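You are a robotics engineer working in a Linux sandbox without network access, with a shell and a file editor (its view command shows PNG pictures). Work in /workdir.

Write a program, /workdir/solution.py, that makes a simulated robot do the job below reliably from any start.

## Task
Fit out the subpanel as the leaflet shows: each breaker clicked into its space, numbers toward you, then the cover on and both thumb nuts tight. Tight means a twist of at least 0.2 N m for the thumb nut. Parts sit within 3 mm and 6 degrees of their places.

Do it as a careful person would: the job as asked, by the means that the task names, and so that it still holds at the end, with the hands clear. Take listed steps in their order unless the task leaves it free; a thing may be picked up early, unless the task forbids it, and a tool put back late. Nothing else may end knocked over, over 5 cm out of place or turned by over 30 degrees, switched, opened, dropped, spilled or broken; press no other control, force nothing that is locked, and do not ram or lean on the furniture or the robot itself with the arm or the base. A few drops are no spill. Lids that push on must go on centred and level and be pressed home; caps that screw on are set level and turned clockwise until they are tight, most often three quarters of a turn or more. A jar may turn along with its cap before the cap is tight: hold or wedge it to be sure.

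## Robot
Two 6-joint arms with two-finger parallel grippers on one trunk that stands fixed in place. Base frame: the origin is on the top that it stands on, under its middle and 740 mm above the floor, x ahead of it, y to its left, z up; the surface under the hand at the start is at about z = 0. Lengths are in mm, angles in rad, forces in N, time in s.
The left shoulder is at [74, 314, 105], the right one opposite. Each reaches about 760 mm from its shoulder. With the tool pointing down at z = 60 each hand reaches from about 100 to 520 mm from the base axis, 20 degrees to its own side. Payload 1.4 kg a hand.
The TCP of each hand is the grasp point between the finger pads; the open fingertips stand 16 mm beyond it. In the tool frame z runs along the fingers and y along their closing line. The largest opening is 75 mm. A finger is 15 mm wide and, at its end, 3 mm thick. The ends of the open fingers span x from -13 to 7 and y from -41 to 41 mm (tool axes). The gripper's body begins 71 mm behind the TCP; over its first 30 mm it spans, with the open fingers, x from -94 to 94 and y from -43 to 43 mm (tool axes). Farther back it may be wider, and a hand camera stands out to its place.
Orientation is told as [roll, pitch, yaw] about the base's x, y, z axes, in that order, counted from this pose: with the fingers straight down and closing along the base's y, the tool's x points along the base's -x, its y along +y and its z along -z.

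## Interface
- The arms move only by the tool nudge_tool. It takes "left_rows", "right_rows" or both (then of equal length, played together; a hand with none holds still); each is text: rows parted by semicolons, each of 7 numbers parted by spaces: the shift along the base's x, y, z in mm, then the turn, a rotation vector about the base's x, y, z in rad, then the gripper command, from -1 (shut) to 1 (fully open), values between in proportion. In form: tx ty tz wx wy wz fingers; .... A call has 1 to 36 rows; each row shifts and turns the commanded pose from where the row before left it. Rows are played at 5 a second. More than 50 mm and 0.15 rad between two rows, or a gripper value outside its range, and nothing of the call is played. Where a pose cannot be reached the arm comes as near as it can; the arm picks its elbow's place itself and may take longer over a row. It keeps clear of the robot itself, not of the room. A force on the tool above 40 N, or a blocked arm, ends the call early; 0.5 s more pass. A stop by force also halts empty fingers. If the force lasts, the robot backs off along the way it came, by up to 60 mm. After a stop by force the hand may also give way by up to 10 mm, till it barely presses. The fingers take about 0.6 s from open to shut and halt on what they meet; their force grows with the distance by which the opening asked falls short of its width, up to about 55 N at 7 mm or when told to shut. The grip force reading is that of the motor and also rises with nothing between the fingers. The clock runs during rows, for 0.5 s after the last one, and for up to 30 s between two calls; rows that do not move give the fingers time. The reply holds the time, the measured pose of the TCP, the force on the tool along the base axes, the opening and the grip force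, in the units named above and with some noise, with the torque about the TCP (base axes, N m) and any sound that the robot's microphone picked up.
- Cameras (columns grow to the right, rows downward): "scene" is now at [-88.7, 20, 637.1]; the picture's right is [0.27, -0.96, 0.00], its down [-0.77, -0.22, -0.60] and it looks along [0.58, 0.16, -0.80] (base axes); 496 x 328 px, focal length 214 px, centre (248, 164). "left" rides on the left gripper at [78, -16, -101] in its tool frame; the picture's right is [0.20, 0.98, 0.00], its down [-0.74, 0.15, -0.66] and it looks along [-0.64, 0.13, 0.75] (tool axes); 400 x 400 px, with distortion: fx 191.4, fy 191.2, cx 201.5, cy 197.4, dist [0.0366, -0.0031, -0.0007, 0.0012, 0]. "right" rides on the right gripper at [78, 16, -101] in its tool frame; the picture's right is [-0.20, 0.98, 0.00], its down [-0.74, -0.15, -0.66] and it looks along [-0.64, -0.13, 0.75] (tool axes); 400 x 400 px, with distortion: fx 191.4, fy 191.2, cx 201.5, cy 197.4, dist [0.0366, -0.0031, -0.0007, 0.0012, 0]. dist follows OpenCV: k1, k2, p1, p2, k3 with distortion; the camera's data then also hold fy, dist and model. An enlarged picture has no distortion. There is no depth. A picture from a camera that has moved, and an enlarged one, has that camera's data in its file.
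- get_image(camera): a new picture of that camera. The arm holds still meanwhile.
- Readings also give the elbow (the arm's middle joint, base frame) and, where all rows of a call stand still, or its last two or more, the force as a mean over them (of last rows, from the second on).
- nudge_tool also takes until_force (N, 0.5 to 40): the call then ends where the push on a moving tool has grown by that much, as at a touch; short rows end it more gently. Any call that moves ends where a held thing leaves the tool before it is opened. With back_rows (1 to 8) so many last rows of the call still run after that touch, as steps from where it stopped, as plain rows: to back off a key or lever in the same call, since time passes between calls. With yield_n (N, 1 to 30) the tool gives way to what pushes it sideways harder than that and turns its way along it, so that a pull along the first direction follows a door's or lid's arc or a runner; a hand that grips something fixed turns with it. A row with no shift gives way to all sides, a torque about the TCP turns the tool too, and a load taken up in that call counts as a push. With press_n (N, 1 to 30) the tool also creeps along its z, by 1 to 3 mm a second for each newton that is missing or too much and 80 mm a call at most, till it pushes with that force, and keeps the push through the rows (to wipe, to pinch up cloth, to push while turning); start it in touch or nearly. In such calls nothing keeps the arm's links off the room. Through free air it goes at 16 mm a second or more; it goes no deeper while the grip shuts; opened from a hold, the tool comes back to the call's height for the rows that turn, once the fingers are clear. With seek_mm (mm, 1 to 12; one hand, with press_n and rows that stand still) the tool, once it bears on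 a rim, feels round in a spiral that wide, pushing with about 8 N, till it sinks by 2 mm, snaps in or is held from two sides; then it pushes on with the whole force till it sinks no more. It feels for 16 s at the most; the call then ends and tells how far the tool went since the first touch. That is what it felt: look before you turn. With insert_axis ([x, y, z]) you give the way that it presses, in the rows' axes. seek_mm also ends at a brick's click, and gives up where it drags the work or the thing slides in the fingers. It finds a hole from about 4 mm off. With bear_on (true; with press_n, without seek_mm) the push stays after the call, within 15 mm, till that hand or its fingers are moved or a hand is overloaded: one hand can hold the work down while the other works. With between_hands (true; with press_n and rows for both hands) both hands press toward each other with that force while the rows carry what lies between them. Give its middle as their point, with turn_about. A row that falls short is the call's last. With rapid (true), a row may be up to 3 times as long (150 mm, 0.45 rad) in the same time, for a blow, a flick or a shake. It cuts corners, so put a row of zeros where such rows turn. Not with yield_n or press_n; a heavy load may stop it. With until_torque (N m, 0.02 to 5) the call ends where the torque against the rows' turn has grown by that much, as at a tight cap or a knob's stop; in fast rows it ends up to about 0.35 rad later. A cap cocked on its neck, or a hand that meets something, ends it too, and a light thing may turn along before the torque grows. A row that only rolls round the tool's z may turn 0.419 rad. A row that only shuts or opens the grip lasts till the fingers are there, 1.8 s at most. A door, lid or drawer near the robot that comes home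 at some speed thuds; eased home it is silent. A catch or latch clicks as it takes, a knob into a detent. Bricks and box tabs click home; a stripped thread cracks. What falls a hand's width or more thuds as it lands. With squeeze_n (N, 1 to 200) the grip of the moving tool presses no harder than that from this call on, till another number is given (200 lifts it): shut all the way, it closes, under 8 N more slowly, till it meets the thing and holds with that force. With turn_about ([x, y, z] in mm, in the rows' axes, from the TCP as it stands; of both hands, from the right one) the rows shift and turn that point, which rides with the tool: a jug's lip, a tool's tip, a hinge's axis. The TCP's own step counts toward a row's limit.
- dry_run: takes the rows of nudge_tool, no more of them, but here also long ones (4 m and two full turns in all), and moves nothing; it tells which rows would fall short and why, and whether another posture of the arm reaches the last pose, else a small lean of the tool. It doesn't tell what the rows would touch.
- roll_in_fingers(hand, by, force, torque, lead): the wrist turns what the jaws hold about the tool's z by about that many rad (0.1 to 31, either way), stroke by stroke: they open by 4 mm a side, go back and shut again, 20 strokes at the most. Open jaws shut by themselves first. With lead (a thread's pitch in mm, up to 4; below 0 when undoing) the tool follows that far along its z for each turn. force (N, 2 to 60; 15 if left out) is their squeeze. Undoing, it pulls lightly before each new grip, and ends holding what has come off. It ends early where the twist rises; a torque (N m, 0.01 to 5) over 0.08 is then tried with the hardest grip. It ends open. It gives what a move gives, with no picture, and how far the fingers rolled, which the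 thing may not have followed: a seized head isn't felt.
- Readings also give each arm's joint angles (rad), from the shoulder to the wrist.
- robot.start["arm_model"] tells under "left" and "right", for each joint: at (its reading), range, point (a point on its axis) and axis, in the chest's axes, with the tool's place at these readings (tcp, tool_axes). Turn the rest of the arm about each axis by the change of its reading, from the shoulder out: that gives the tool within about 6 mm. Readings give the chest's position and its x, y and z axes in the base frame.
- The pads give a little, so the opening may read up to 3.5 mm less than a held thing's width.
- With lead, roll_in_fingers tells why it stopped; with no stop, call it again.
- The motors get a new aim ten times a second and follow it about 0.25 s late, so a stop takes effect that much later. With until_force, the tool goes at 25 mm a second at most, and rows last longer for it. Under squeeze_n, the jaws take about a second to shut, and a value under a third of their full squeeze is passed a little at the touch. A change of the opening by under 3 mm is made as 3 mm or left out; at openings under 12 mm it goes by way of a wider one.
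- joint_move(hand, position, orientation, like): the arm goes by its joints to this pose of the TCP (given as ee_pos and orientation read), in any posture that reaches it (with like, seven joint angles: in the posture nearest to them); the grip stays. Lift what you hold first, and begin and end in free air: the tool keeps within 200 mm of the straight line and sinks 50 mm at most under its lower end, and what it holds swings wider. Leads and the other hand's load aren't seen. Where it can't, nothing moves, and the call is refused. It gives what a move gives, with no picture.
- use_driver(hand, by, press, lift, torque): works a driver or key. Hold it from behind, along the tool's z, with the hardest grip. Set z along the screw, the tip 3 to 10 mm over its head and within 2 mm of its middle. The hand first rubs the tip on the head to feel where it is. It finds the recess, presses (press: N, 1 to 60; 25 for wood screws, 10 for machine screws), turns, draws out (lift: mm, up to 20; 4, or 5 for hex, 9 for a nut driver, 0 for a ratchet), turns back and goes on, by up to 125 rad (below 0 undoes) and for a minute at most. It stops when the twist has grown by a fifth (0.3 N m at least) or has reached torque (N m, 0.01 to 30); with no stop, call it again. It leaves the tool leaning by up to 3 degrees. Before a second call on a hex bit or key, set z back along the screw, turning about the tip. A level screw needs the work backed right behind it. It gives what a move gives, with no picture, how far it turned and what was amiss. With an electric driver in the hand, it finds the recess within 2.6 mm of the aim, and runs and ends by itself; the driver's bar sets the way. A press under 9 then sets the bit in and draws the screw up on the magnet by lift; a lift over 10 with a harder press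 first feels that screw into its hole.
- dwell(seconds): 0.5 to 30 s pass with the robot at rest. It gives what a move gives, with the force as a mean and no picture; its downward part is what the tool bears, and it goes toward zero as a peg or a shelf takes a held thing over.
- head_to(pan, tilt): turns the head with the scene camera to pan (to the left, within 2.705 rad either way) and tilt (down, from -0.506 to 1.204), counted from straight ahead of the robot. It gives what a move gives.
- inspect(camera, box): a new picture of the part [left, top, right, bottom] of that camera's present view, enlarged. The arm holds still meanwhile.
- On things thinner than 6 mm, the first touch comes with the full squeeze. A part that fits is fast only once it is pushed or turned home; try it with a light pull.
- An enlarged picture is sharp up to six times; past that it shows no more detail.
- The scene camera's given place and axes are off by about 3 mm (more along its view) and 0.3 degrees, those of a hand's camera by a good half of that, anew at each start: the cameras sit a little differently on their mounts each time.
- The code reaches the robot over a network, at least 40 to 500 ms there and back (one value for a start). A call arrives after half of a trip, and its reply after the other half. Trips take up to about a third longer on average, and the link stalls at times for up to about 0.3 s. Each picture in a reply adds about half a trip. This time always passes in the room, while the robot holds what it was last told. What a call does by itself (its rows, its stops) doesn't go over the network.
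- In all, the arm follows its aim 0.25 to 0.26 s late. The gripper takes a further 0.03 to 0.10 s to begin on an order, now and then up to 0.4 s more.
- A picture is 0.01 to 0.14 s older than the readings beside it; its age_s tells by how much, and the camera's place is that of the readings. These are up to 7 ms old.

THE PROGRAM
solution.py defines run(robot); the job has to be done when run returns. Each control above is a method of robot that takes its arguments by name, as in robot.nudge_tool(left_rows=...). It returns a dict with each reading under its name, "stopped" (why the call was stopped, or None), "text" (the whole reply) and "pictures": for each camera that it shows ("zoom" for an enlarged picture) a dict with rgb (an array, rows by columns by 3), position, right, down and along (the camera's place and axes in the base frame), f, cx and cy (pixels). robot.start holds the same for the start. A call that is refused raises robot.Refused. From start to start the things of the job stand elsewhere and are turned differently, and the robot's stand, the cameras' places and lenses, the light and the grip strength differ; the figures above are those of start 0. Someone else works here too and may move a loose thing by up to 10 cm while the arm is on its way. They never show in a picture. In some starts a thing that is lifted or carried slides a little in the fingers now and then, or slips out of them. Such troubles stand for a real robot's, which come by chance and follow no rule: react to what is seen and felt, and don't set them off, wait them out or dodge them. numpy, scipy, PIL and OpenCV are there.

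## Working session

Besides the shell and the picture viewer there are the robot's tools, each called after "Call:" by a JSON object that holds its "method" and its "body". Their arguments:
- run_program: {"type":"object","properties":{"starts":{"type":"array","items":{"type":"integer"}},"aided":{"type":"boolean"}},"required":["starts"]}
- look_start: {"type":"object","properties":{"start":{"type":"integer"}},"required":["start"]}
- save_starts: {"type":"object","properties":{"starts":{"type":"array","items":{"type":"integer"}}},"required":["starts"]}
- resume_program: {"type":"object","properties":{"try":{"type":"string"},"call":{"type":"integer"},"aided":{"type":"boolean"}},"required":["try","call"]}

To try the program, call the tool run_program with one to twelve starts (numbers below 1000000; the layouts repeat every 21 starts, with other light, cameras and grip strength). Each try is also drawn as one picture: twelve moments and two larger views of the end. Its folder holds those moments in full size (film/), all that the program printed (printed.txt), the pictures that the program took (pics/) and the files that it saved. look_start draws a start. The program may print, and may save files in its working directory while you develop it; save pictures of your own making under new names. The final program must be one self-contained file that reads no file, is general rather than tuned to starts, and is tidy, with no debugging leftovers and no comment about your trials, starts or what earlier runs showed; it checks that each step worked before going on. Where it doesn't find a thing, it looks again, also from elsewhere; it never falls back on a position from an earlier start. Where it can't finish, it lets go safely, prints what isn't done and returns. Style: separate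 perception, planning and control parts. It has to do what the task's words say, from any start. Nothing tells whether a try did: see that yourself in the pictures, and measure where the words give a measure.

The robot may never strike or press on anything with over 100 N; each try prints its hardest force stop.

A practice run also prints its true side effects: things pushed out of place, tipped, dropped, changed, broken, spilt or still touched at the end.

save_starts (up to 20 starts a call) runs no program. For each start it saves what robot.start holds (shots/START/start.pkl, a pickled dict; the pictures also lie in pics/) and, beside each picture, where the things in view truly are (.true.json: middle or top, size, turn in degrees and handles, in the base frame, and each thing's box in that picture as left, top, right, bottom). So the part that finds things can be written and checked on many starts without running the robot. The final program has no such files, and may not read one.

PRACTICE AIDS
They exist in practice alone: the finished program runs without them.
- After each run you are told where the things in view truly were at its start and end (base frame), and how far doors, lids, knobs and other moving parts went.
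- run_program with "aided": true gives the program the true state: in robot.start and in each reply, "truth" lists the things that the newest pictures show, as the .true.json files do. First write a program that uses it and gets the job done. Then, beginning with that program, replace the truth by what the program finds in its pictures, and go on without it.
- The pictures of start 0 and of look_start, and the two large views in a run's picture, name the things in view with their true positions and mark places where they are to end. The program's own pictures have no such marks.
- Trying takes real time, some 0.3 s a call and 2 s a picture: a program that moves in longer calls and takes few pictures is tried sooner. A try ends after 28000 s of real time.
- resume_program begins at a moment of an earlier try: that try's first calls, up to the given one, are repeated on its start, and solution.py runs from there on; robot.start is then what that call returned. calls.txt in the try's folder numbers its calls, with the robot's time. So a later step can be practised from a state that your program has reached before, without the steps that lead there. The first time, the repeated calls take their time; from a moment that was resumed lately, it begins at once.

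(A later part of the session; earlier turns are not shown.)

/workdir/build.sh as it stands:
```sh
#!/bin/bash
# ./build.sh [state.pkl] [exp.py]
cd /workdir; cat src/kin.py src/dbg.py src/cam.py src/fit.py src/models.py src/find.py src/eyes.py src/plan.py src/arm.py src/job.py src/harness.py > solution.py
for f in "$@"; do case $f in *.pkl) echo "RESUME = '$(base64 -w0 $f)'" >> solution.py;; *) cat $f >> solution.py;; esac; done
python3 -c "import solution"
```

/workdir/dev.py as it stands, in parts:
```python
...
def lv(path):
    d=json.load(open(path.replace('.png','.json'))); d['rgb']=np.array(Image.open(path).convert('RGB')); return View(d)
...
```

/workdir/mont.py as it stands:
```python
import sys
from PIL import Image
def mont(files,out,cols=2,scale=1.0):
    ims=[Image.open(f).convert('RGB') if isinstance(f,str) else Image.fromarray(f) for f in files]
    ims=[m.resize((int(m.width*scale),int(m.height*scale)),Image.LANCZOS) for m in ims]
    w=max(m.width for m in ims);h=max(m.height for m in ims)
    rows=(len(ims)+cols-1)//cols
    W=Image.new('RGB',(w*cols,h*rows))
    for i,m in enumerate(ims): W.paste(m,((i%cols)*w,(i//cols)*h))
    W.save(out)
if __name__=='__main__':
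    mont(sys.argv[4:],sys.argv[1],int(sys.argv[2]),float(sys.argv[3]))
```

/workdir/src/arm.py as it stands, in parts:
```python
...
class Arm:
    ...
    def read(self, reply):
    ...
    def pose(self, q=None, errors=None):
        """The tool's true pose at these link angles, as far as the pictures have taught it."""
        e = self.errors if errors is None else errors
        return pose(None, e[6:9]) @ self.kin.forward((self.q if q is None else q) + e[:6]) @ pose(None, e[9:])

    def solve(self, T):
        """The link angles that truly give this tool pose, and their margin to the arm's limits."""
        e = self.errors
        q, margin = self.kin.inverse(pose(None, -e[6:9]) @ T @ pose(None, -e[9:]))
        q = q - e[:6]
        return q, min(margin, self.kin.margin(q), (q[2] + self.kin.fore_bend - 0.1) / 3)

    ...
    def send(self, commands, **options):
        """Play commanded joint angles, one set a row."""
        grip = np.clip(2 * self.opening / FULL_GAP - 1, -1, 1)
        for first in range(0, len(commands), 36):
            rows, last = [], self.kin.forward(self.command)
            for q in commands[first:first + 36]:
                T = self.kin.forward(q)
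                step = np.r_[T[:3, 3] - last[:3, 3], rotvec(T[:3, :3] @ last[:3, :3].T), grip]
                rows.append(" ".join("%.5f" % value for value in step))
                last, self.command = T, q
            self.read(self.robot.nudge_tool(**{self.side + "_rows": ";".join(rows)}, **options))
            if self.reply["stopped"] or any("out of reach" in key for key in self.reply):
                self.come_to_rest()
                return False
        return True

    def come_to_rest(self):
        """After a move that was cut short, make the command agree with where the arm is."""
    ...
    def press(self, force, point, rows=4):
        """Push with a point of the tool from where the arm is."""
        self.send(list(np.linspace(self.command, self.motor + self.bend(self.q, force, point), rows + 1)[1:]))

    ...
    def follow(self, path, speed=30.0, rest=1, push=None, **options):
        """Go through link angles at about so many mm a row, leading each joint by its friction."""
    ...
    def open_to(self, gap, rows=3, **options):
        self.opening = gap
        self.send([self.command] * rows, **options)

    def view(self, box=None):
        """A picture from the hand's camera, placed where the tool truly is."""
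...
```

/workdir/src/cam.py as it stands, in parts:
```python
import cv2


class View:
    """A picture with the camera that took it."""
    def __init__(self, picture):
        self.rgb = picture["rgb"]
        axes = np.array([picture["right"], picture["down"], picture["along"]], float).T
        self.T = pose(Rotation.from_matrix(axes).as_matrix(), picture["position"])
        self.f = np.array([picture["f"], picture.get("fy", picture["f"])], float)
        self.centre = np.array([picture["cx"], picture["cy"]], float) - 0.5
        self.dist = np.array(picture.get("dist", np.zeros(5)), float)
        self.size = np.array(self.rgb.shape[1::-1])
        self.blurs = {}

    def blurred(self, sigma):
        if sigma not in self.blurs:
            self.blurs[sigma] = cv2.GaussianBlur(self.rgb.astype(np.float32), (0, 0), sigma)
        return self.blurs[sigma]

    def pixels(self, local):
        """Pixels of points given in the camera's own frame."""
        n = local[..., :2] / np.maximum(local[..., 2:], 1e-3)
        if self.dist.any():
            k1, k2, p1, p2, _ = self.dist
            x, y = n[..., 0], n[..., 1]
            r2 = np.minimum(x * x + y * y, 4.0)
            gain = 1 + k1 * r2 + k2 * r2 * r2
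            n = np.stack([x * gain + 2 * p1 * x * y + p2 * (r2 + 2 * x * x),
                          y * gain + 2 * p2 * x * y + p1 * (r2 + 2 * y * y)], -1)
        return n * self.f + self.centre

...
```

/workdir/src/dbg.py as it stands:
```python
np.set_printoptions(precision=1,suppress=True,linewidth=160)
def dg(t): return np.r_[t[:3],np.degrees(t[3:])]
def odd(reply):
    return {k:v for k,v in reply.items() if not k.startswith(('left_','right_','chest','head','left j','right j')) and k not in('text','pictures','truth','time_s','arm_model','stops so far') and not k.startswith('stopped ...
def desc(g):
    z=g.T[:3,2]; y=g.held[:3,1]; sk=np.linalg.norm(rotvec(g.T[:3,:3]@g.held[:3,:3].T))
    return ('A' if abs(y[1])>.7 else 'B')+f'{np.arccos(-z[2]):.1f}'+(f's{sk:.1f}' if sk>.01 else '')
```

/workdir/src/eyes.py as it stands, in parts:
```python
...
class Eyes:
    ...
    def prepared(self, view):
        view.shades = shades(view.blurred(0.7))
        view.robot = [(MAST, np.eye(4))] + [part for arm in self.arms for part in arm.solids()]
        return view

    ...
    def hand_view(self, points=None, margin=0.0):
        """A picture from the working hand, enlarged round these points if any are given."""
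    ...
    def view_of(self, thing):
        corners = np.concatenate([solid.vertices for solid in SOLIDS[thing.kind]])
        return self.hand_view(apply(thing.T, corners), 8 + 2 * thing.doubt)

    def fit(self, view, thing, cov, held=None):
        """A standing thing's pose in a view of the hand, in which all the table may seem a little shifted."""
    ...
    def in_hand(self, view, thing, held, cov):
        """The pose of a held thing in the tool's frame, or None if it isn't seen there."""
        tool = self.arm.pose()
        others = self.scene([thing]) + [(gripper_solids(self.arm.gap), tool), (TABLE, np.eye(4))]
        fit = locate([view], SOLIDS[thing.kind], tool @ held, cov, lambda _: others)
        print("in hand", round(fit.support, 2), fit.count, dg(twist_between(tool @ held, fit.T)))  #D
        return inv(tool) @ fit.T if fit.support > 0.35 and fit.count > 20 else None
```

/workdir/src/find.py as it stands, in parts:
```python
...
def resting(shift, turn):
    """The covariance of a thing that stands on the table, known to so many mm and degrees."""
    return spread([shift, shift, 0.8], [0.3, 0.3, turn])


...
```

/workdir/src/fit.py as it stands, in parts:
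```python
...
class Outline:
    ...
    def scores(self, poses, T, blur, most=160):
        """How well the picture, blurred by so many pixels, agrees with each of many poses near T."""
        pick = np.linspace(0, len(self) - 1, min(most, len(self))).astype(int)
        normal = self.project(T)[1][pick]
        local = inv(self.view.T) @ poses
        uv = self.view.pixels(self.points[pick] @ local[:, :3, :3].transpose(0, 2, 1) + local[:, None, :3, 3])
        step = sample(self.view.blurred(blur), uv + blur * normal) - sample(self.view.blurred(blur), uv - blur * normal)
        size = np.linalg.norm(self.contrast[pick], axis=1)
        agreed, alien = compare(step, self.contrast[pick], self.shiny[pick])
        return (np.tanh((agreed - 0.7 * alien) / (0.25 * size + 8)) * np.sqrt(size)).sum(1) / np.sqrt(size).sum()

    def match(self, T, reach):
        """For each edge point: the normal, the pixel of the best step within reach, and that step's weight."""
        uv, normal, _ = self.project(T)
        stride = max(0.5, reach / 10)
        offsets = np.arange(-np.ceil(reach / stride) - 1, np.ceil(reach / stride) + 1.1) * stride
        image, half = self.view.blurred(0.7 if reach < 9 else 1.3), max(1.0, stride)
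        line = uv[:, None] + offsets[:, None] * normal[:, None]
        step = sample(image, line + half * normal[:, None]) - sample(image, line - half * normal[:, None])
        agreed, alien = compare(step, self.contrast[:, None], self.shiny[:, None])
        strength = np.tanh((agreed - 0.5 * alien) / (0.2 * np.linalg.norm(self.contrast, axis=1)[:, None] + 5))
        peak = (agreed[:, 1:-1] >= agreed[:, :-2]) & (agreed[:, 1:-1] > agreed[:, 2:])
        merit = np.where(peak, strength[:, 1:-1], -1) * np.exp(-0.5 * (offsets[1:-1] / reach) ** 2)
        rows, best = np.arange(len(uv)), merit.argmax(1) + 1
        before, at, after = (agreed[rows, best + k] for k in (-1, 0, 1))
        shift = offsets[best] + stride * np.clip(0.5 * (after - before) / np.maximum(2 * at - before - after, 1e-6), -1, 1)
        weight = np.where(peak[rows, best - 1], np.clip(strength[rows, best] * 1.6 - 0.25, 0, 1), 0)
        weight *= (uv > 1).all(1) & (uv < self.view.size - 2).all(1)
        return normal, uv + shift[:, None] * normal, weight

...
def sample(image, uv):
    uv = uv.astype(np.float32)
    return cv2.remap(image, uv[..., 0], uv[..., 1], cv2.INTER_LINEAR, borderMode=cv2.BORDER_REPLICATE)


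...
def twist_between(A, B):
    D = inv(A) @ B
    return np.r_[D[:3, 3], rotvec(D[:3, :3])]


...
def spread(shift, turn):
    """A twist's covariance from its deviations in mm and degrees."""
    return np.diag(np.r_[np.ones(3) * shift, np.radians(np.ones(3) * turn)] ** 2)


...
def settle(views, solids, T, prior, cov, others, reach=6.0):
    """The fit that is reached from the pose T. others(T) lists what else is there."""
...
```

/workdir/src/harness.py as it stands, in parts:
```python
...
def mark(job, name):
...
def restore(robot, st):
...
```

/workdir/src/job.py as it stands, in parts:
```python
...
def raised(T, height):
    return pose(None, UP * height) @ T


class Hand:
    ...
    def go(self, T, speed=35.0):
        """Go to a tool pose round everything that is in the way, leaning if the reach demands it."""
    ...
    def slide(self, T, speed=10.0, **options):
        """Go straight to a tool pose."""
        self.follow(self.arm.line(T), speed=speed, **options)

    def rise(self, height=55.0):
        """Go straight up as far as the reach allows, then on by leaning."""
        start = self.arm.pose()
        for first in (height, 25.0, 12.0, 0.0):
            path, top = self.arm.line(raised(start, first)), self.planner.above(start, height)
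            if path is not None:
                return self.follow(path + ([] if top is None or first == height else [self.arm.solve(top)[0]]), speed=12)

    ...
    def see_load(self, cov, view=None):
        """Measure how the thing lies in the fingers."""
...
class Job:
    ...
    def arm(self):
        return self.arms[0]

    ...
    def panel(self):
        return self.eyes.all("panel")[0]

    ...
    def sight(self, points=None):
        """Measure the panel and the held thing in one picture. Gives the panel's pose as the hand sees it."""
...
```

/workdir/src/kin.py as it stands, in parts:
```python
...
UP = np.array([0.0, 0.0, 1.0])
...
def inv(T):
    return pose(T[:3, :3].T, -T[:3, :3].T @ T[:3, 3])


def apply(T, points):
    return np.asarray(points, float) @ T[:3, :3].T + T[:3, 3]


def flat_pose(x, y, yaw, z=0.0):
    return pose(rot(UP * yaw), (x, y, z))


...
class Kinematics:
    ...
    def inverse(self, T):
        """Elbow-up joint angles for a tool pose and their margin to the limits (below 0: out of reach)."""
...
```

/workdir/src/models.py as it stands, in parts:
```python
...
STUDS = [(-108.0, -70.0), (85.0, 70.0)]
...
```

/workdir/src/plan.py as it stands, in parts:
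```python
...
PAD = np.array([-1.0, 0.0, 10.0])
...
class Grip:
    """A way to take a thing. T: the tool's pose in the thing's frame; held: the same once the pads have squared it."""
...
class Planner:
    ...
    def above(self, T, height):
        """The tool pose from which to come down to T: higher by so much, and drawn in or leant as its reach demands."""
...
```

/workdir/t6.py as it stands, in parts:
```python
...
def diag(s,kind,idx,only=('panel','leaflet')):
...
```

View /tmp/m.png

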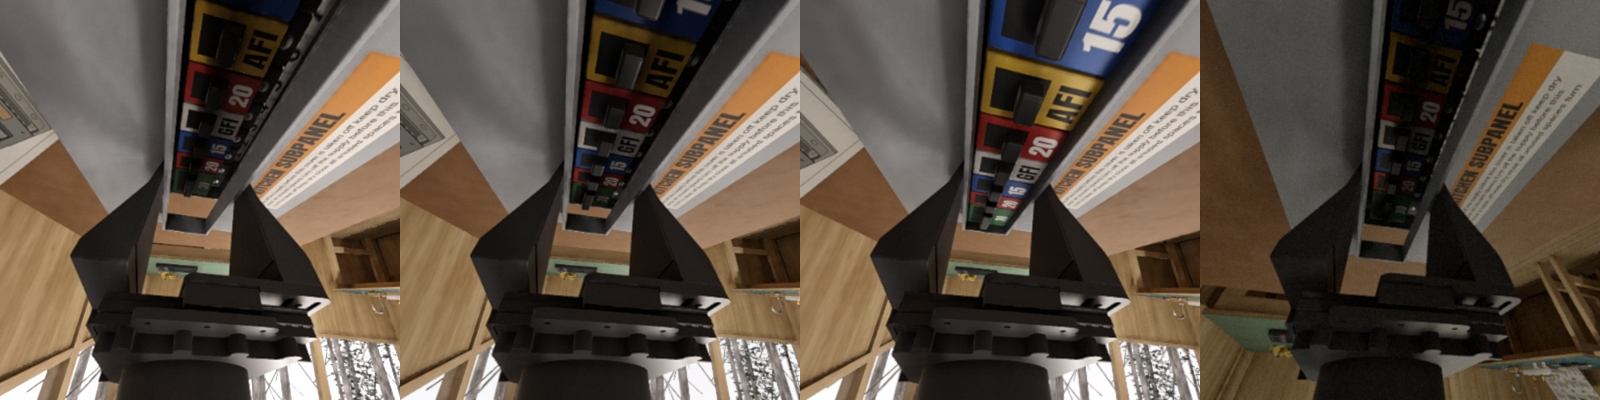

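```bash
cd /workdir && cat >> dev.py <<'E'
class Fake:
    class Refused(Exception): pass
    def __init__(s,start): s.start=start
def offline(path):
    st=pickle.loads(zlib.decompress(open(path,'rb').read()))
    job=restore(Fake(st['start']),st)
    for a in job.arms: a.q=st['arms'][a.side]['q']
    job.arm.gap=job.hand.grip.width if job.hand.thing else job.arm.opening
    return job
def at_picture(job,path):
    v=lv(path); a=job.arm
    a.q=a.kin.inverse(v.T@inv(a.camera))[0]; v.T=a.pose()@a.camera
    if job.hand.thing: job.hand.thing.T=a.pose()@job.hand.held
    return job.eyes.prepared(v)
E
python3 - <<'E'
p='/workdir/src/cam.py'; s=open(p).read()
s=s.replace('''        self.blurs = {}
''','''        self.blurs = {}
        light = cv2.GaussianBlur(self.rgb.max(2).astype(np.float32), (0, 0), 10)
        self.gain = np.clip(BRIGHT / (light[..., None] + 5), 1, 4)
''')
s=s.replace('''    def pixels(self, local):''','''    def lit(self, sigma):
        """The blurred picture with its shadows brightened."""
        return self.blurred(sigma) * self.gain

    def pixels(self, local):''')
s=s.replace("import cv2\n","import cv2\nBRIGHT = 110\n")
open(p,'w').write(s)
p='/workdir/src/fit.py'; s=open(p).read()
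s=s.replace('''        step = sample(self.view.blurred(blur), uv + blur * normal) - sample(self.view.blurred(blur), uv - blur * normal)
''','''        image = self.view.lit(blur)
        step = sample(image, uv + blur * normal) - sample(image, uv - blur * normal)
''')
s=s.replace("image, half = self.view.blurred(0.7 if","image, half = self.view.lit(0.7 if")
open(p,'w').write(s)
E
ls runs/014_start2/*.pkl | tail -20 | xargs -n1 basename | tr '\n' ' '
cat > t9.py <<'E'
import dev
from dev import *
ims=[]
for B in (1,80,110,150):
  dev.BRIGHT=B; print('B',B)
  for st,pics in [(sorted(glob.glob('runs/014_start2/state_cover_in_hand*'))[-1],['runs/014_start2/pics/511_left.png']),('runs/014_start0/state_cover_in_hand_343.pkl',['runs/014_start0/pics/%d_left.png'%k for k in (388,390,392)])]:
    for p in pics:
        job=offline(st); v=at_picture(job,p); h=job.hand
        f=job.eyes.fit(v,job.panel,resting(.3,.1),h.thing)
        held=job.eyes.in_hand(v,h.thing,h.held,spread(1,1))
        print('   panel',round(f.support,2),f.count,dg(twist_between(job.panel.T,f.T)),'sd',dg(np.sqrt(np.diag(f.cov)))*10,'rel',dg(twist_between(f.T,job.arm.pose()@held)))
E
python3 t9.py
```

```text
state_cover_in_hand_350.pkl state_cover_in_hand_372.pkl state_cover_in_hand_395.pkl state_cover_in_hand_417.pkl state_cover_in_hand_438.pkl state_cover_in_hand_460.pkl state_step1_17.pkl state_step2_62.pkl state_step3_88.pkl state_step4_134.pkl state_step5_180.pkl state_step6_206.pkl state_step7_254.pkl state_step8_304.pkl B 1
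in hand 0.8 461 [ 0.  -0.2 -0.1  0.1  0.1 -0. ]
   panel 0.34 521 [-2.5 -0.3 -0.7  0.2  0.4  0. ] sd [3.4 4.9 3.7 3.3 1.9 1.1] rel [  2.8   0.8 120.    0.2  -0.4  -0.8]
in hand 0.81 449 [-0.  -0.   0.   0.  -0.1  0.1]
   panel 0.54 514 [-0.9  1.8  1.   0.3  0.4 -0.2] sd [3.5 2.9 2.7 1.9 1.5 0.9] rel [  0.8   0.1 119.   -0.2  -0.2  -0. ]
in hand 0.84 476 [-0.   0.   0.   0.  -0.1  0.1]
   panel 0.53 472 [-0.2  2.2  0.7  0.5  0.5 -0.3] sd [3.4 4.2 2.2 2.7 1.4 0.9] rel [ -0.4   0.2 100.1  -0.2   0.1   0.3]
in hand 0.84 432 [ 0.1  0.2  0.1 -0.  -0.2  0.1]
   panel 0.68 437 [ 0.4  1.4  0.9  0.5  0.2 -0.4] sd [4.4 4.9 1.8 3.  1.8 0.8] rel [-0.6  0.8 76.4  0.5  0.5  0.1]
B 80
in hand 0.81 461 [ 0.  -0.2 -0.1  0.1  0.1 -0. ]
   panel 0.59 521 [-2.5 -0.3 -0.8  0.3  0.3  0. ] sd [2.7 4.3 2.7 2.9 1.6 0.9] rel [  2.9   0.9 120.    0.1  -0.4  -0.8]
in hand 0.81 449 [-0.  -0.   0.   0.  -0.1  0.1]
   panel 0.68 514 [-0.8  1.9  1.   0.4  0.4 -0.3] sd [3.2 2.7 2.4 1.8 1.4 0.8] rel [  0.8   0.2 119.   -0.3  -0.2   0. ]
in hand 0.85 476 [-0.   0.   0.   0.  -0.1  0.1]
   panel 0.68 472 [-0.4  2.3  0.7  0.5  0.6 -0.4] sd [2.9 3.7 1.8 2.4 1.2 0.8] rel [ -0.4   0.3 100.1  -0.3  -0.    0.3]
in hand 0.83 432 [ 0.1  0.2  0.1 -0.1 -0.2  0.1]
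   panel 0.71 437 [ 0.3  1.5  0.9  0.5  0.3 -0.4] sd [4.3 4.8 1.8 3.  1.8 0.8] rel [-0.6  0.8 76.4  0.4  0.4  0.1]
B 110
in hand 0.83 461 [ 0.  -0.2 -0.1  0.1  0.1 -0. ]
   panel 0.61 522 [-2.5 -0.4 -0.7  0.2  0.3  0. ] sd [2.7 4.3 2.7 2.9 1.6 0.8] rel [  3.    0.9 119.9   0.1  -0.3  -0.8]
in hand 0.8 448 [-0.  -0.  -0.   0.  -0.1  0.1]
   panel 0.73 514 [-0.9  1.9  1.   0.4  0.4 -0.3] sd [3.2 2.7 2.4 1.8 1.4 0.8] rel [  0.8   0.2 119.   -0.3  -0.2   0. ]
in hand 0.86 476 [-0.   0.  -0.  -0.  -0.1  0.1]
   panel 0.73 466 [-0.3  2.3  0.7  0.6  0.5 -0.4] sd [2.9 3.7 1.8 2.3 1.2 0.8] rel [ -0.4   0.3 100.   -0.4   0.    0.3]
in hand 0.83 432 [ 0.   0.2  0.1 -0.1 -0.1  0.1]
   panel 0.75 435 [-0.2  1.7  0.8  0.7  0.5 -0.4] sd [3.8 4.6 1.6 2.9 1.6 0.8] rel [-0.3  0.8 76.5  0.3  0.3  0.1]
B 150
in hand 0.85 461 [ 0.  -0.1 -0.1  0.1  0.1 -0. ]
   panel 0.62 519 [-2.5 -0.4 -0.7  0.2  0.3  0.1] sd [2.7 4.3 2.7 2.9 1.6 0.8] rel [  3.    0.9 119.9   0.2  -0.3  -0.9]
in hand 0.81 449 [-0.  -0.  -0.   0.  -0.1  0.1]
   panel 0.75 514 [-0.9  1.9  0.9  0.4  0.4 -0.2] sd [3.2 2.7 2.4 1.8 1.4 0.8] rel [  0.8   0.3 119.   -0.3  -0.2   0. ]
in hand 0.86 477 [-0.   0.  -0.  -0.  -0.   0.1]
   panel 0.75 471 [-0.3  2.3  0.7  0.5  0.6 -0.4] sd [2.8 3.6 1.8 2.3 1.2 0.8] rel [ -0.4   0.3 100.1  -0.3  -0.    0.3]
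in hand 0.84 433 [ 0.   0.2  0.  -0.1 -0.2  0.1]
   panel 0.78 435 [-0.5  1.7  0.7  0.7  0.5 -0.4] sd [3.2 4.5 1.5 2.8 1.4 0.8] rel [-0.2  0.8 76.6  0.2  0.2  0.1]
```

```bash
cd /workdir && sed -i 's/BRIGHT \/ (light/110 \/ (light/; /^BRIGHT = 110$/d' src/cam.py && cat > exp.py <<'E'
def EXPERIMENT(job):
    hand, arm, eyes, planner = job.hand, job.arm, job.eyes, job.planner
    nut = hand.thing
    x,y = STUDS[0]
    def goal(P, z, turn): return P @ flat_pose(x,y,turn,z)
    def arc(P, z, T):
        turns = np.arange(63)*0.1
        sol = [arm.solve(goal(P,z,t)@T) for t in turns]
        ok = sorted([(q[5],t,q) for t,(q,m) in zip(turns,sol) if m>0.03 and abs(q[5])<1.8], key=lambda v:-v[0])
        return ok
    hand.see_load(spread([2,2,1],1))
    ok = arc(job.panel.T, 100, inv(hand.held)); print([round(v[0],1) for v in ok])
    turn = ok[2][1]
    hand.go(goal(job.panel.T,115,turn)@inv(hand.held))
    seen = job.sight()
    for _ in range(2):
        arm.settle(goal(seen,104,turn)@inv(hand.held), hand.held[:3,3], tolerance=0.6)
        seen = job.sight([(x+a,y+b,c) for a in (-50,50) for b in (-50,50) for c in (77,110)])
        print('aligned', dg(twist_between(goal(seen,104,turn), arm.pose()@hand.held)), arm.q)
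    eyes.hand_view(apply(seen,[(x,y,77),(x,y,120)]),15)
    hand.slide(goal(seen,84,turn)@inv(hand.held), speed=4)
    print('down', dg(twist_between(goal(seen,77,turn), arm.pose()@hand.held)), arm.force)
    arm.press(-7*UP, PAD)
    print('pressed', dg(twist_between(goal(seen,77,turn), arm.pose()@hand.held)), arm.force)
    mark(job,'nut_down')
    arm.load=None
    def report(tag):
        P=inv(goal(seen,77,0))@arm.pose()
        print(tag, 'pad',apply(P,PAD), 'F',arm.force,'T %.2f'%arm.torque[2],'lag',((arm.command-arm.motor)*1000).round(),'q6 %.2f'%arm.q[5],'gap',arm.gap, arm.reply[arm.side+'_grasp_force'])
    path=[q for q6,t,q in arc(seen,83,inv(hand.held)) if q6<arm.q[5]-0.05]
    arm.follow(path,push=(-4*UP,PAD),rest=2,squeeze_n=20); report('first')
    G=Grip(0,0.24,5.0,25)
    path=[q for _,_,q in arc(seen,77,G.T)]; print(len(path))
    for k in range(14):
        arm.follow([arm.q],rest=0); arm.open_to(44,2); 
        if k%3==0: eyes.hand_view(apply(seen,[(x,y,77),(x,y,100)]),25)
        arm.follow(path[::-1]); report('  back')
        arm.open_to(0,3); 
        arm.follow(path,rest=2); report('turn %d'%k)
        if abs(arm.torque[2])>0.45: 
            n=locals().get('n',0)+1
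            if n==2: break
    arm.follow([arm.q],rest=0); arm.open_to(44,2); eyes.hand_view(apply(seen,[(x,y,77),(x,y,100)]),25); hand.thing=None; hand.rise(30)
E
./build.sh runs/015_start0/state_nut_in_hand_368.pkl exp.py
```

```text
(no output)
```

Call:
{"method": "resume_program", "body": {"try": "015_start0", "call": 368}}

```text
start 0: the program ran to its end; ended at 903 s after 120 calls; force stops 0; side effects: none; picture: runs/016_start0/film.png
truly, at the start (base frame, mm): kitchen subpanel middle [411.0, 128.0, 45.0], turned -140.0 degrees; panel cover middle [769.0, 305.0, 11.0], turned -136.0 degrees; green double breaker middle [140.0, -14.0, 36.0], turned -157.0 degrees; red breaker middle [570.0, 318.0, 36.0], turned -173.0 degrees; blue breaker middle [118.0, -198.0, 36.0], turned -153.0 degrees; white breaker middle [466.0, 418.0, 36.0], turned -154.0 degrees; red breaker middle [243.0, 4.0, 36.0], turned -139.0 degrees; yellow breaker middle [668.0, 547.0, 36.0], turned -106.0 degrees; blue breaker middle [568.0, 510.0, 36.0], turned -159.0 degrees; thumb nut middle [274.0, -66.0, 8.0], turned -143.0 degrees; thumb nut middle [167.0, -100.0, 8.0], turned -165.0 degrees; subpanel leaflet middle [551.0, -157.0, 133.0], turned -123.0 degrees
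truly, at the end (base frame, mm): kitchen subpanel middle [414.0, 127.0, 45.0], turned -141.0 degrees; panel cover middle [413.0, 127.0, 85.0], turned -141.0 degrees; green double breaker middle [473.0, 176.0, 62.0], turned -141.0 degrees; red breaker middle [385.0, 103.0, 62.0], turned -141.0 degrees; blue breaker middle [424.0, 135.0, 62.0], turned -141.0 degrees; white breaker middle [404.0, 119.0, 62.0], turned -141.0 degrees; red breaker middle [444.0, 151.0, 62.0], turned -140.0 degrees; yellow breaker middle [365.0, 87.0, 62.0], turned -140.0 degrees; blue breaker middle [345.0, 71.0, 62.0], turned -141.0 degrees; thumb nut middle [274.0, -66.0, 8.0], turned -143.0 degrees; thumb nut middle [453.0, 250.0, 85.0], turned 32.0 degrees; subpanel leaflet middle [551.0, -157.0, 133.0], turned -123.0 degrees
.  6. -7. 19.] q6 1.76 gap 44.5 0.1
turn 3 pad [ 1.9 -0.5 13. ] F [-6.9  0.9 -0.1] T 0.07 lag [ -1.  27. -32.  21. -20. -19.] q6 -1.73 gap 25.2 15.8
  back pad [-1.  -2.6 13.6] F [-6.8  0.5 -2.2] T -0.06 lag [  0.  14. -10.   2.  -8.  15.] q6 1.76 gap 44.2 0.1
turn 4 pad [ 1.5 -0.9 13. ] F [-8.4  0.4 -0.6] T 0.10 lag [ -2.  24. -27.  16. -26. -18.] q6 -1.73 gap 24.4 16.0
  back pad [-0.8 -2.  13.7] F [-6.7  0.9 -1.9] T -0.05 lag [ 0. 14. -9.  3. -5. 17.] q6 1.76 gap 44.5 0.0
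turn 5 pad [ 1.4 -0.9 13.2] F [-5.9  2.2 -0.5] T 0.10 lag [ -3.  29. -34.  24. -29. -21.] q6 -1.73 gap 25.2 16.6
  back pad [-0.1 -1.1 13. ] F [-6.4  0.5 -2.1] T -0.05 lag [ -0.  14. -12.   7.  -3.  16.] q6 1.76 gap 44.2 0.1
turn 6 pad [ 0.2 -2.1 12.5] F [-6.6  0.9 -0.1] T 0.04 lag [ -3.  23. -28.  17. -38. -18.] q6 -1.73 gap 24.4 16.1
  back pad [ 0.9 -1.  13.1] F [-7.6  0.8 -1.9] T -0.05 lag [  1.  16. -14.   7.   4.  24.] q6 1.75 gap 44.5 0.0
turn 7 pad [-0.1 -2.1 12.6] F [-6.1  1.  -0.2] T 0.09 lag [ -3.  30. -38.  28. -40. -21.] q6 -1.73 gap 25.5 16.3
  back pad [ 1.2 -0.6 12.9] F [-6.9  0.8 -1.9] T -0.05 lag [-1. 10. -5. -1.  3. 16.] q6 1.76 gap 44.5 0.0
turn 8 pad [-1.  -2.9 12.5] F [-6.6  1.9 -0.3] T 0.09 lag [ -3.  27. -34.  24. -47. -19.] q6 -1.73 gap 24.4 16.3
  back pad [ 1.6 -0.1 13.4] F [-7.4  0.9 -2.1] T -0.08 lag [-1. 13. -8.  1.  6. 19.] q6 1.75 gap 44.2 0.0
turn 9 pad [-1.3 -3.2 12.2] F [-7.3  2.7 -0.5] T 0.10 lag [ -4.  30. -40.  30. -52. -21.] q6 -1.73 gap 25.5 16.6
  back pad [ 1.7 -0.8 13. ] F [-8.   1.2 -2. ] T -0.05 lag [-3. 11. -7. -1.  1. 17.] q6 1.76 gap 44.5 0.0
turn 10 pad [ 4.   1.1 12.6] F [-6.5  0.8  0. ] T 0.10 lag [ -6.  37. -49.  36. -17. -19.] q6 -1.73 gap 24.6 17.7
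  back pad [ 1.8  0.1 12.8] F [-6.2  1.9 -1.4] T -0.08 lag [ -3.  12. -10.   3.   3.  14.] q6 1.76 gap 43.7 0.1
   REPLY {'stopped': 'stopped in row 14 (left hand): the held thing left the tool; the commanded pose is now the measured one'}
turn 11 pad [18.1 -3.1 14.9] F [ 0.2 -0.7 -0.2] T -0.02 lag [-1. -0.  1. -2.  1. -4.] q6 0.58 gap 0.0 42.0
  back pad [-1.9 -3.1 13.2] F [-6.8  2.1 -2.1] T -0.04 lag [  1.  21. -21.  15.  -8.  19.] q6 1.75 gap 44.2 0.2
turn 12 pad [ 3.4  0.2 12.8] F [-7.1  0.8 -0.4] T 0.04 lag [ -0.  22. -25.  12.  -8. -15.] q6 -1.73 gap 24.6 17.8
  back pad [-0.3 -2.  12.9] F [-6.2  1.6 -2.3] T -0.04 lag [  0.  21. -22.  13.  -6.   7.] q6 1.77 gap 43.7 0.0
turn 13 pad [ 3.2  0.2 13.3] F [-7.2  0.8 -0.1] T 0.07 lag [ -0.  25. -28.  15.  -7. -16.] q6 -1.73 gap 24.6 18.4
```

```bash
cd /workdir; head -24 runs/016_start0/printed.txt | cut -c1-170; cd runs/016_start0/pics; ls *png; python3 /workdir/mont.py /tmp/m.png 4 1 $(ls *png | tail -8)
```

```text
   REPLY {'4.71 times; it has an f, cx and cy of its own': ''}
   REPLY {'4.71 times; it has an f, cx and cy of its own': ''}
in hand 0.84 164 [ 0.8 -0.4  0.8 -0.3 -0.4  0.1]
[np.float64(1.7), np.float64(1.6), np.float64(1.5), np.float64(1.4), np.float64(1.3), np.float64(1.2), np.float64(1.1), np.float64(1.0), np.float64(0.9), np.float64(0.8),
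panel 0.81 264 [ 1.   0.9 -1.  -0.2 -0.4 -0.6]
in hand 0.87 38 [-0.2 -0.1  0.1 -0.3  0.3 -0.1]
panel 0.73 306 [ 1.7  0.3 -1.1 -0.  -0.3 -1. ]
in hand 0.88 62 [ 0.1 -0.1 -0.  -0.1 -0.1 -0. ]
aligned [-0.2 -0.4  0.4 -0.3  0.4  0.3] [0.1 0.5 1.1 1.5 1.7 1.5]
panel 0.72 304 [ 1.5  0.8 -0.8  0.1 -0.3 -0.9]
in hand 0.88 61 [ 0.  0.  0. -0. -0. -0.]
aligned [-0.1 -0.1  0.4 -0.3  0.3 -0.1] [0.1 0.5 1.1 1.5 1.7 1.5]
down [ 0.  -1.6 12.4  0.4  0.  -0.2] [ 5.8 -0.7  4.9]
pressed [-0.8 -2.1 11.6  0.1  0.3 -0.2] [3.  0.6 7.6]
first pad [ 2.4 -1.5 13.4] F [ 6.  -1.4  5.8] T 0.05 lag [  6.  -0.  21.  11.   2. -13.] q6 -1.76 gap 24.9 23.5
36
  back pad [-3.2 -2.5 13.9] F [-4.6  1.3 -1.5] T -0.04 lag [  6.  15. -10.  10.  -7.  17.] q6 1.76 gap 44.0 0.0
turn 0 pad [ 2.7 -0.1 13.1] F [-7.2  0.3 -0.2] T 0.07 lag [  2.  18. -18.   6.  -7. -14.] q6 -1.74 gap 24.4 16.6
  back pad [-1.  -2.9 13.4] F [-7.1  1.2 -2.2] T -0.05 lag [  3.  17. -14.   6.  -7.  14.] q6 1.76 gap 44.5 0.1
turn 1 pad [ 1.8 -0.9 12.5] F [-6.  -0.6  0. ] T 0.08 lag [  1.  21. -25.  13. -18. -12.] q6 -1.74 gap 25.2 16.2
  back pad [-0.9 -2.8 13.6] F [-7.3  0.9 -2.6] T -0.08 lag [  3.  19. -17.   8.  -5.  14.] q6 1.76 gap 44.2 0.0
turn 2 pad [ 1.7 -1.  12.9] F [-7.   1.4  0.9] T 0.04 lag [ -0.  24. -28.  16. -22. -16.] q6 -1.73 gap 24.4 16.4
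  back pad [-1.8 -2.3 13.6] F [-6.7  1.1 -2.5] T -0.05 lag [ 1. 14. -9.  6. -7. 19.] q6 1.76 gap 44.5 0.1
turn 3 pad [ 1.9 -0.5 13. ] F [-6.9  0.9 -0.1] T 0.07 lag [ -1.  27. -32.  21. -20. -19.] q6 -1.73 gap 25.2 15.8
415_zoom.png
416_zoom.png
420_left.png
423_zoom.png
425_zoom.png
426_zoom.png
432_zoom.png
456_zoom.png
480_zoom.png
504_zoom.png
527_zoom.png
543_zoom.png
```

View /tmp/m.png

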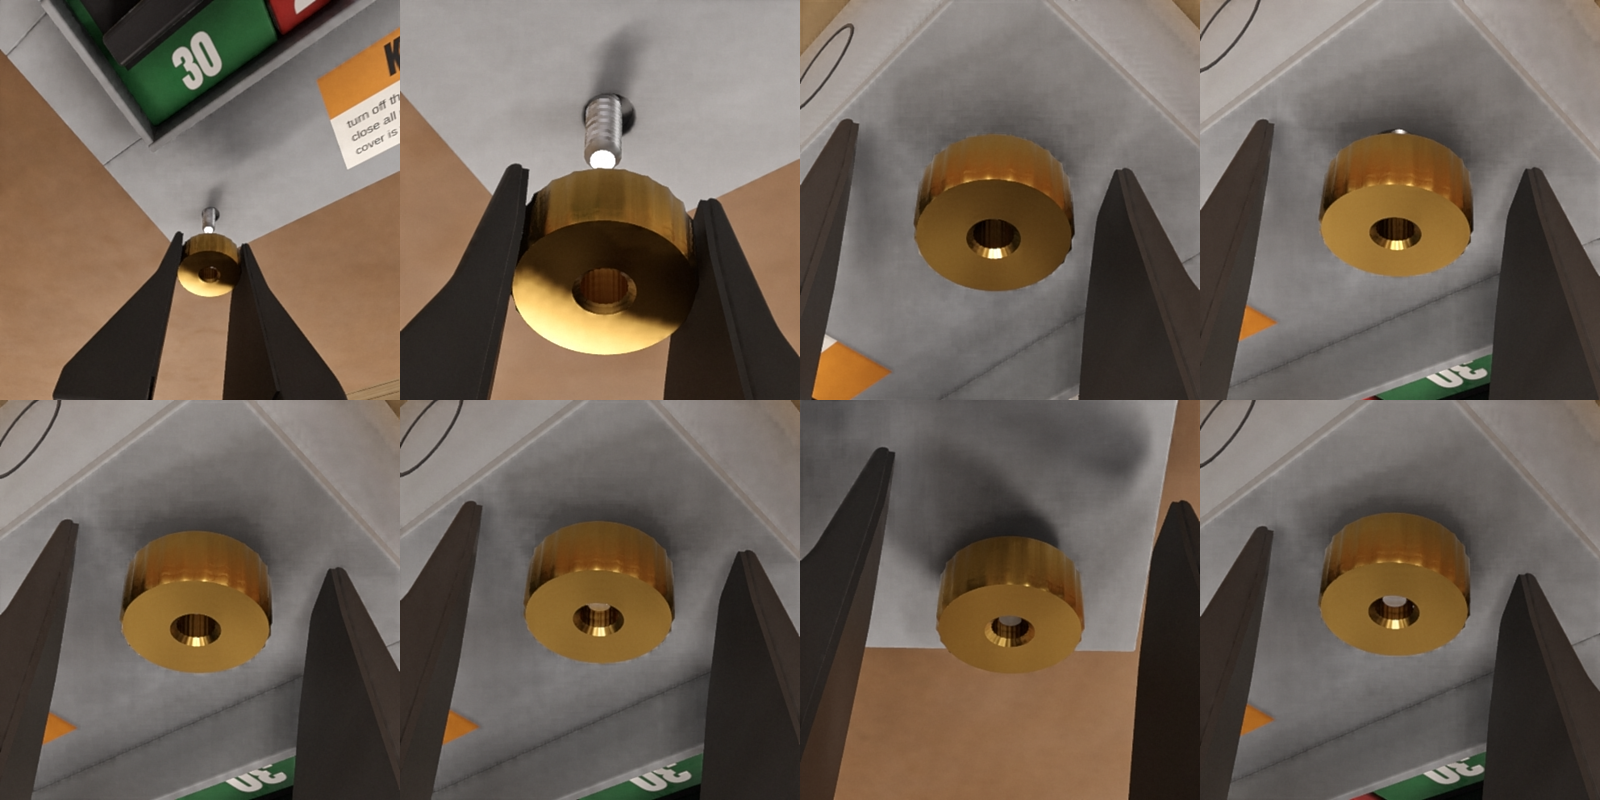

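```bash
cd /workdir
ls runs/016_start0/*.pkl; tail -1 runs/016_start0/calls.txt; tail -3 runs/016_start0/printed.txt | cut -c1-150
sed -i 's/ and not k.startswith(.stopped in.)/ and not k.startswith("stopped in") and v != ""/' src/dbg.py
cat > exp.py <<'E'
def EXPERIMENT(job):
    hand, arm, eyes, planner = job.hand, job.arm, job.eyes, job.planner
    nut = hand.thing; hand.thing=None; arm.load=None; arm.opening=44
    arm.come_to_rest()
    x,y = STUDS[0]
    nut.T=job.panel.T@flat_pose(x,y,0,77); nut.fitted=True
    def goal(P, z, turn): return P @ flat_pose(x,y,turn,z)
    def arc(P, z, T, step=0.1):
        turns = np.arange(0,2*np.pi,step)
        sol = [arm.solve(goal(P,z,t)@T) for t in turns]
        return sorted([(q[5],t,q) for t,(q,m) in zip(turns,sol) if m>0.03 and abs(q[5])<1.8], key=lambda v:-v[0])
    G=Grip(0,0.24,5.0,25)
    t0=arc(job.panel.T,77,G.T)[10][1]
    hand.slide(raised(goal(job.panel.T,77,arc(job.panel.T,77,G.T)[-1][1])@G.T,25))
    arm.follow([q for _,_,q in arc(job.panel.T,100,G.T)][:9:-1])
    hand.slide(goal(job.panel.T,77,t0)@G.T)
    nut.doubt=2
    v=eyes.view_of(nut); f=eyes.fit(v,nut,resting(2,.1)); print('nut',f.support,dg(twist_between(nut.T,f.T)))
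    P=pose(None,(f.T[:3,3]-nut.T[:3,3])*[1,1,0])@job.panel.T
    def report(tag):
        Q=inv(goal(P,77,0))@arm.pose()
        print(tag, 'pad',apply(Q,PAD), 'F',arm.force,'T %.2f'%arm.torque[2],'q6 %.2f'%arm.q[5],'gap',arm.gap, arm.reply[arm.side+'_grasp_force'])
    for sq,tq,step in [(20,0.15,.04),(20,0.3,.04),(35,0.3,.04),(35,0.45,.04),(200,0.3,.04),(200,0.5,.04),(200,0.3,.1),(200,0.8,.04),(200,1.2,.04)]:
        arm.settle(goal(P,77,t0)@G.T,PAD,tolerance=1.0,tries=2); report('  set')
        arm.open_to(0,5,squeeze_n=sq)
        path=[arm.solve(goal(P,77,t0-a)@G.T)[0] for a in np.arange(step,0.8,step)]
        arm.follow(path,rest=0,until_torque=tq); report('sq %d tq %.2f'%(sq,tq))
        arm.follow([arm.q],rest=0); arm.open_to(44,2); hand.slide(goal(P,77,t0)@G.T)
    hand.rise(30)
E
python3 - <<'E'
p='/workdir/src/arm.py'; s=open(p).read()
s=s.replace('''                self.come_to_rest()
                return False''','''                print("   at stop", self.force, "T %.2f" % self.torque[2], "q6 %.2f" % self.q[5])  #D
                self.come_to_rest()
                return False''')
open(p,'w').write(s)
E
./build.sh runs/016_start0/state_nut_down_*.pkl exp.py
```

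```text
runs/016_start0/state_nut_down_380.pkl
488 903.4 s nudge_tool
turn 12 pad [ 3.4  0.2 12.8] F [-7.1  0.8 -0.4] T 0.04 lag [ -0.  22. -25.  12.  -8. -15.] q6 -1.73 gap 24.6 17.8
  back pad [-0.3 -2.  12.9] F [-6.2  1.6 -2.3] T -0.04 lag [  0.  21. -22.  13.  -6.   7.] q6 1.77 gap 43.7 0.0
turn 13 pad [ 3.2  0.2 13.3] F [-7.2  0.8 -0.1] T 0.07 lag [ -0.  25. -28.  15.  -7. -16.] q6 -1.73 gap 24.6 18.4
```

Call:
{"method": "resume_program", "body": {"try": "016_start0", "call": 488}}

```text
start 0: the program ran to its end; ended at 901 s after 1 calls; force stops 0; side effects: none; picture: runs/017_start0/film.png
truly, at the start (base frame, mm): kitchen subpanel middle [411.0, 128.0, 45.0], turned -140.0 degrees; panel cover middle [769.0, 305.0, 11.0], turned -136.0 degrees; green double breaker middle [140.0, -14.0, 36.0], turned -157.0 degrees; red breaker middle [570.0, 318.0, 36.0], turned -173.0 degrees; blue breaker middle [118.0, -198.0, 36.0], turned -153.0 degrees; white breaker middle [466.0, 418.0, 36.0], turned -154.0 degrees; red breaker middle [243.0, 4.0, 36.0], turned -139.0 degrees; yellow breaker middle [668.0, 547.0, 36.0], turned -106.0 degrees; blue breaker middle [568.0, 510.0, 36.0], turned -159.0 degrees; thumb nut middle [274.0, -66.0, 8.0], turned -143.0 degrees; thumb nut middle [167.0, -100.0, 8.0], turned -165.0 degrees; subpanel leaflet middle [551.0, -157.0, 133.0], turned -123.0 degrees
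truly, at the end (base frame, mm): kitchen subpanel middle [414.0, 127.0, 45.0], turned -141.0 degrees; panel cover middle [413.0, 127.0, 85.0], turned -141.0 degrees; green double breaker middle [473.0, 176.0, 62.0], turned -141.0 degrees; red breaker middle [385.0, 103.0, 62.0], turned -141.0 degrees; blue breaker middle [424.0, 135.0, 62.0], turned -141.0 degrees; white breaker middle [404.0, 119.0, 62.0], turned -141.0 degrees; red breaker middle [444.0, 151.0, 62.0], turned -140.0 degrees; yellow breaker middle [365.0, 87.0, 62.0], turned -140.0 degrees; blue breaker middle [345.0, 71.0, 62.0], turned -141.0 degrees; thumb nut middle [274.0, -66.0, 8.0], turned -143.0 degrees; thumb nut middle [453.0, 250.0, 85.0], turned 47.0 degrees; subpanel leaflet middle [551.0, -157.0, 133.0], turned -123.0 degrees
Traceback (most recent call last):
  File "solution.py", line 1708, in run
    job.carry_out() if EXPERIMENT is None else EXPERIMENT(job)
                                               ~~~~~~~~~~^^^^^
  File "solution.py", line 1725, in EXPERIMENT
    hand.slide(raised(goal(job.panel.T,77,arc(job.panel.T,77,G.T)[-1][1])@G.T,25))
    ~~~~~~~~~~^^^^^^^^^^^^^^^^^^^^^^^^^^^^^^^^^^^^^^^^^^^^^^^^^^^^^^^^^^^^^^^^^^^^
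  File "solution.py", line 1345, in slide
    self.follow(self.arm.line(T), speed=speed, **options)
    ~~~~~~~~~~~^^^^^^^^^^^^^^^^^^^^^^^^^^^^^^^^^^^^^^^^^^
  File "solution.py", line 1323, in follow
    raise Trouble("no way for the arm")
<run_path>.Trouble: no way for the arm
```

```bash
cd /workdir; cut -c1-220 runs/017_start0/printed.txt | head -20
```

```text
Traceback (most recent call last):
  File "solution.py", line 1708, in run
    job.carry_out() if EXPERIMENT is None else EXPERIMENT(job)
                                               ~~~~~~~~~~^^^^^
  File "solution.py", line 1725, in EXPERIMENT
    hand.slide(raised(goal(job.panel.T,77,arc(job.panel.T,77,G.T)[-1][1])@G.T,25))
    ~~~~~~~~~~^^^^^^^^^^^^^^^^^^^^^^^^^^^^^^^^^^^^^^^^^^^^^^^^^^^^^^^^^^^^^^^^^^^^
  File "solution.py", line 1345, in slide
    self.follow(self.arm.line(T), speed=speed, **options)
    ~~~~~~~~~~~^^^^^^^^^^^^^^^^^^^^^^^^^^^^^^^^^^^^^^^^^^
  File "solution.py", line 1323, in follow
    raise Trouble("no way for the arm")
<run_path>.Trouble: no way for the arm
```

```bash
cd /workdir; python3 - <<'E'
s=open('exp.py').read()
a=s.index("    hand.slide(raised(goal(job.panel.T,77,arc("); b=s.index("    hand.slide(goal(job.panel.T,77,t0)@G.T)")
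s=s[:a]+"    hand.go(planner.above(goal(job.panel.T,77,t0)@G.T,30))\n"+s[b:]
open('exp.py','w').write(s)
E
./build.sh runs/016_start0/state_nut_down_*.pkl exp.py
```

```text
(no output)
```

Call:
{"method": "resume_program", "body": {"try": "016_start0", "call": 488}}

```text
start 0: the program ran to its end; ended at 1008 s after 57 calls; force stops 0; side effects: none; picture: runs/018_start0/film.png
truly, at the start (base frame, mm): kitchen subpanel middle [411.0, 128.0, 45.0], turned -140.0 degrees; panel cover middle [769.0, 305.0, 11.0], turned -136.0 degrees; green double breaker middle [140.0, -14.0, 36.0], turned -157.0 degrees; red breaker middle [570.0, 318.0, 36.0], turned -173.0 degrees; blue breaker middle [118.0, -198.0, 36.0], turned -153.0 degrees; white breaker middle [466.0, 418.0, 36.0], turned -154.0 degrees; red breaker middle [243.0, 4.0, 36.0], turned -139.0 degrees; yellow breaker middle [668.0, 547.0, 36.0], turned -106.0 degrees; blue breaker middle [568.0, 510.0, 36.0], turned -159.0 degrees; thumb nut middle [274.0, -66.0, 8.0], turned -143.0 degrees; thumb nut middle [167.0, -100.0, 8.0], turned -165.0 degrees; subpanel leaflet middle [551.0, -157.0, 133.0], turned -123.0 degrees
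truly, at the end (base frame, mm): kitchen subpanel middle [414.0, 127.0, 45.0], turned -141.0 degrees; panel cover middle [413.0, 127.0, 85.0], turned -141.0 degrees; green double breaker middle [473.0, 176.0, 62.0], turned -141.0 degrees; red breaker middle [385.0, 103.0, 62.0], turned -141.0 degrees; blue breaker middle [424.0, 135.0, 62.0], turned -141.0 degrees; white breaker middle [404.0, 119.0, 62.0], turned -141.0 degrees; red breaker middle [444.0, 151.0, 62.0], turned -140.0 degrees; yellow breaker middle [365.0, 87.0, 62.0], turned -140.0 degrees; blue breaker middle [345.0, 71.0, 62.0], turned -141.0 degrees; thumb nut middle [274.0, -66.0, 8.0], turned -143.0 degrees; thumb nut middle [453.0, 250.0, 85.0], turned 30.0 degrees; subpanel leaflet middle [551.0, -157.0, 133.0], turned -123.0 degrees
nut 0.779926252079273 [-2.2  1.1 -1.8 -0.3  0.3 -0. ]
  set pad [-0.3  0.6 13.1] F [-4.5  0.8 -2. ] T -0.03 q6 0.75 gap 44.2 0.0
sq 20 tq 0.15 pad [-0.7  2.6 14. ] F [ 5.8 -2.2  1.7] T 0.21 q6 0.03 gap 24.9 20.1
  set pad [-0.4  0.4 14.5] F [-6.8  1.5 -2. ] T -0.05 q6 0.75 gap 44.0 0.1
sq 20 tq 0.30 pad [ 0.3  2.5 14.1] F [ 5.  -1.   1.5] T 0.24 q6 0.03 gap 24.9 20.5
  set pad [-0.3 -0.4 14.7] F [-6.   2.  -2.7] T -0.06 q6 0.75 gap 44.0 0.0
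   REPLY {'stopped': 'stopped in row 4 (left hand): the torque grew by the amount asked; the commanded pose is now the measured one'}
   at stop [ 0.1  0.8 -0.2] T -0.11 q6 0.72
sq 35 tq 0.30 pad [-1.4  0.5 14.3] F [ 0.2 -0.4  0.2] T 0.08 q6 0.72 gap 24.4 33.1
  set pad [-0.1 -0.1 14.3] F [-6.3  1.2 -2.8] T -0.06 q6 0.74 gap 44.5 0.1
sq 35 tq 0.45 pad [-0.3  2.7 14.3] F [ 5.5 -1.8  1. ] T 0.42 q6 0.05 gap 24.4 33.0
  set pad [ 0.3  0.1 14.1] F [-6.4  1.2 -2.2] T -0.05 q6 0.75 gap 44.5 0.2
   REPLY {'stopped': 'stopped in row 4 (left hand): the torque grew by the amount asked; the commanded pose is now the measured one'}
   at stop [ 0.6 -0.1  0.8] T -0.13 q6 0.72
sq 200 tq 0.30 pad [ 0.6  0.2 14. ] F [-0.4  0.4  0.3] T 0.07 q6 0.72 gap 23.8 54.5
  set pad [-0.4 -0.  13.9] F [-5.7  1.4 -2.5] T -0.05 q6 0.75 gap 44.0 0.1
   REPLY {'stopped': 'stopped in row 5 (left hand): the torque grew by the amount asked; the commanded pose is now the measured one'}
   at stop [ 0.7 -0.1  1.1] T 0.00 q6 0.66
sq 200 tq 0.50 pad [-0.2  1.  14.1] F [ 0.6 -0.9 -0.2] T 0.06 q6 0.66 gap 24.1 55.2
  set pad [ 0.  -0.5 13.6] F [-6.7  1.3 -2.6] T -0.05 q6 0.75 gap 44.0 0.1
   REPLY {'stopped': 'stopped in row 4 (left hand): the torque grew by the amount asked; the commanded pose is now the measured one'}
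   at stop [-0.7  1.3  1.2] T -0.18 q6 0.65
sq 200 tq 0.30 pad [-0.4  0.8 14.1] F [0.1 0.  0.7] T 0.07 q6 0.67 gap 23.8 54.7
  set pad [-0.2 -0.1 14.2] F [-6.2  0.6 -1.9] T -0.06 q6 0.74 gap 44.0 0.0
sq 200 tq 0.80 pad [-1.   2.2 14.7] F [ 3.2 -0.6  0.2] T 0.15 q6 0.02 gap 23.8 54.9
  set pad [-0.3 -0.2 14.2] F [-6.7  0.8 -2.1] T -0.03 q6 0.74 gap 43.7 0.1
sq 200 tq 1.20 pad [-0.6  2.5 14.4] F [ 4.7 -1.9  2.7] T 0.08 q6 0.02 gap 24.1 54.5
```

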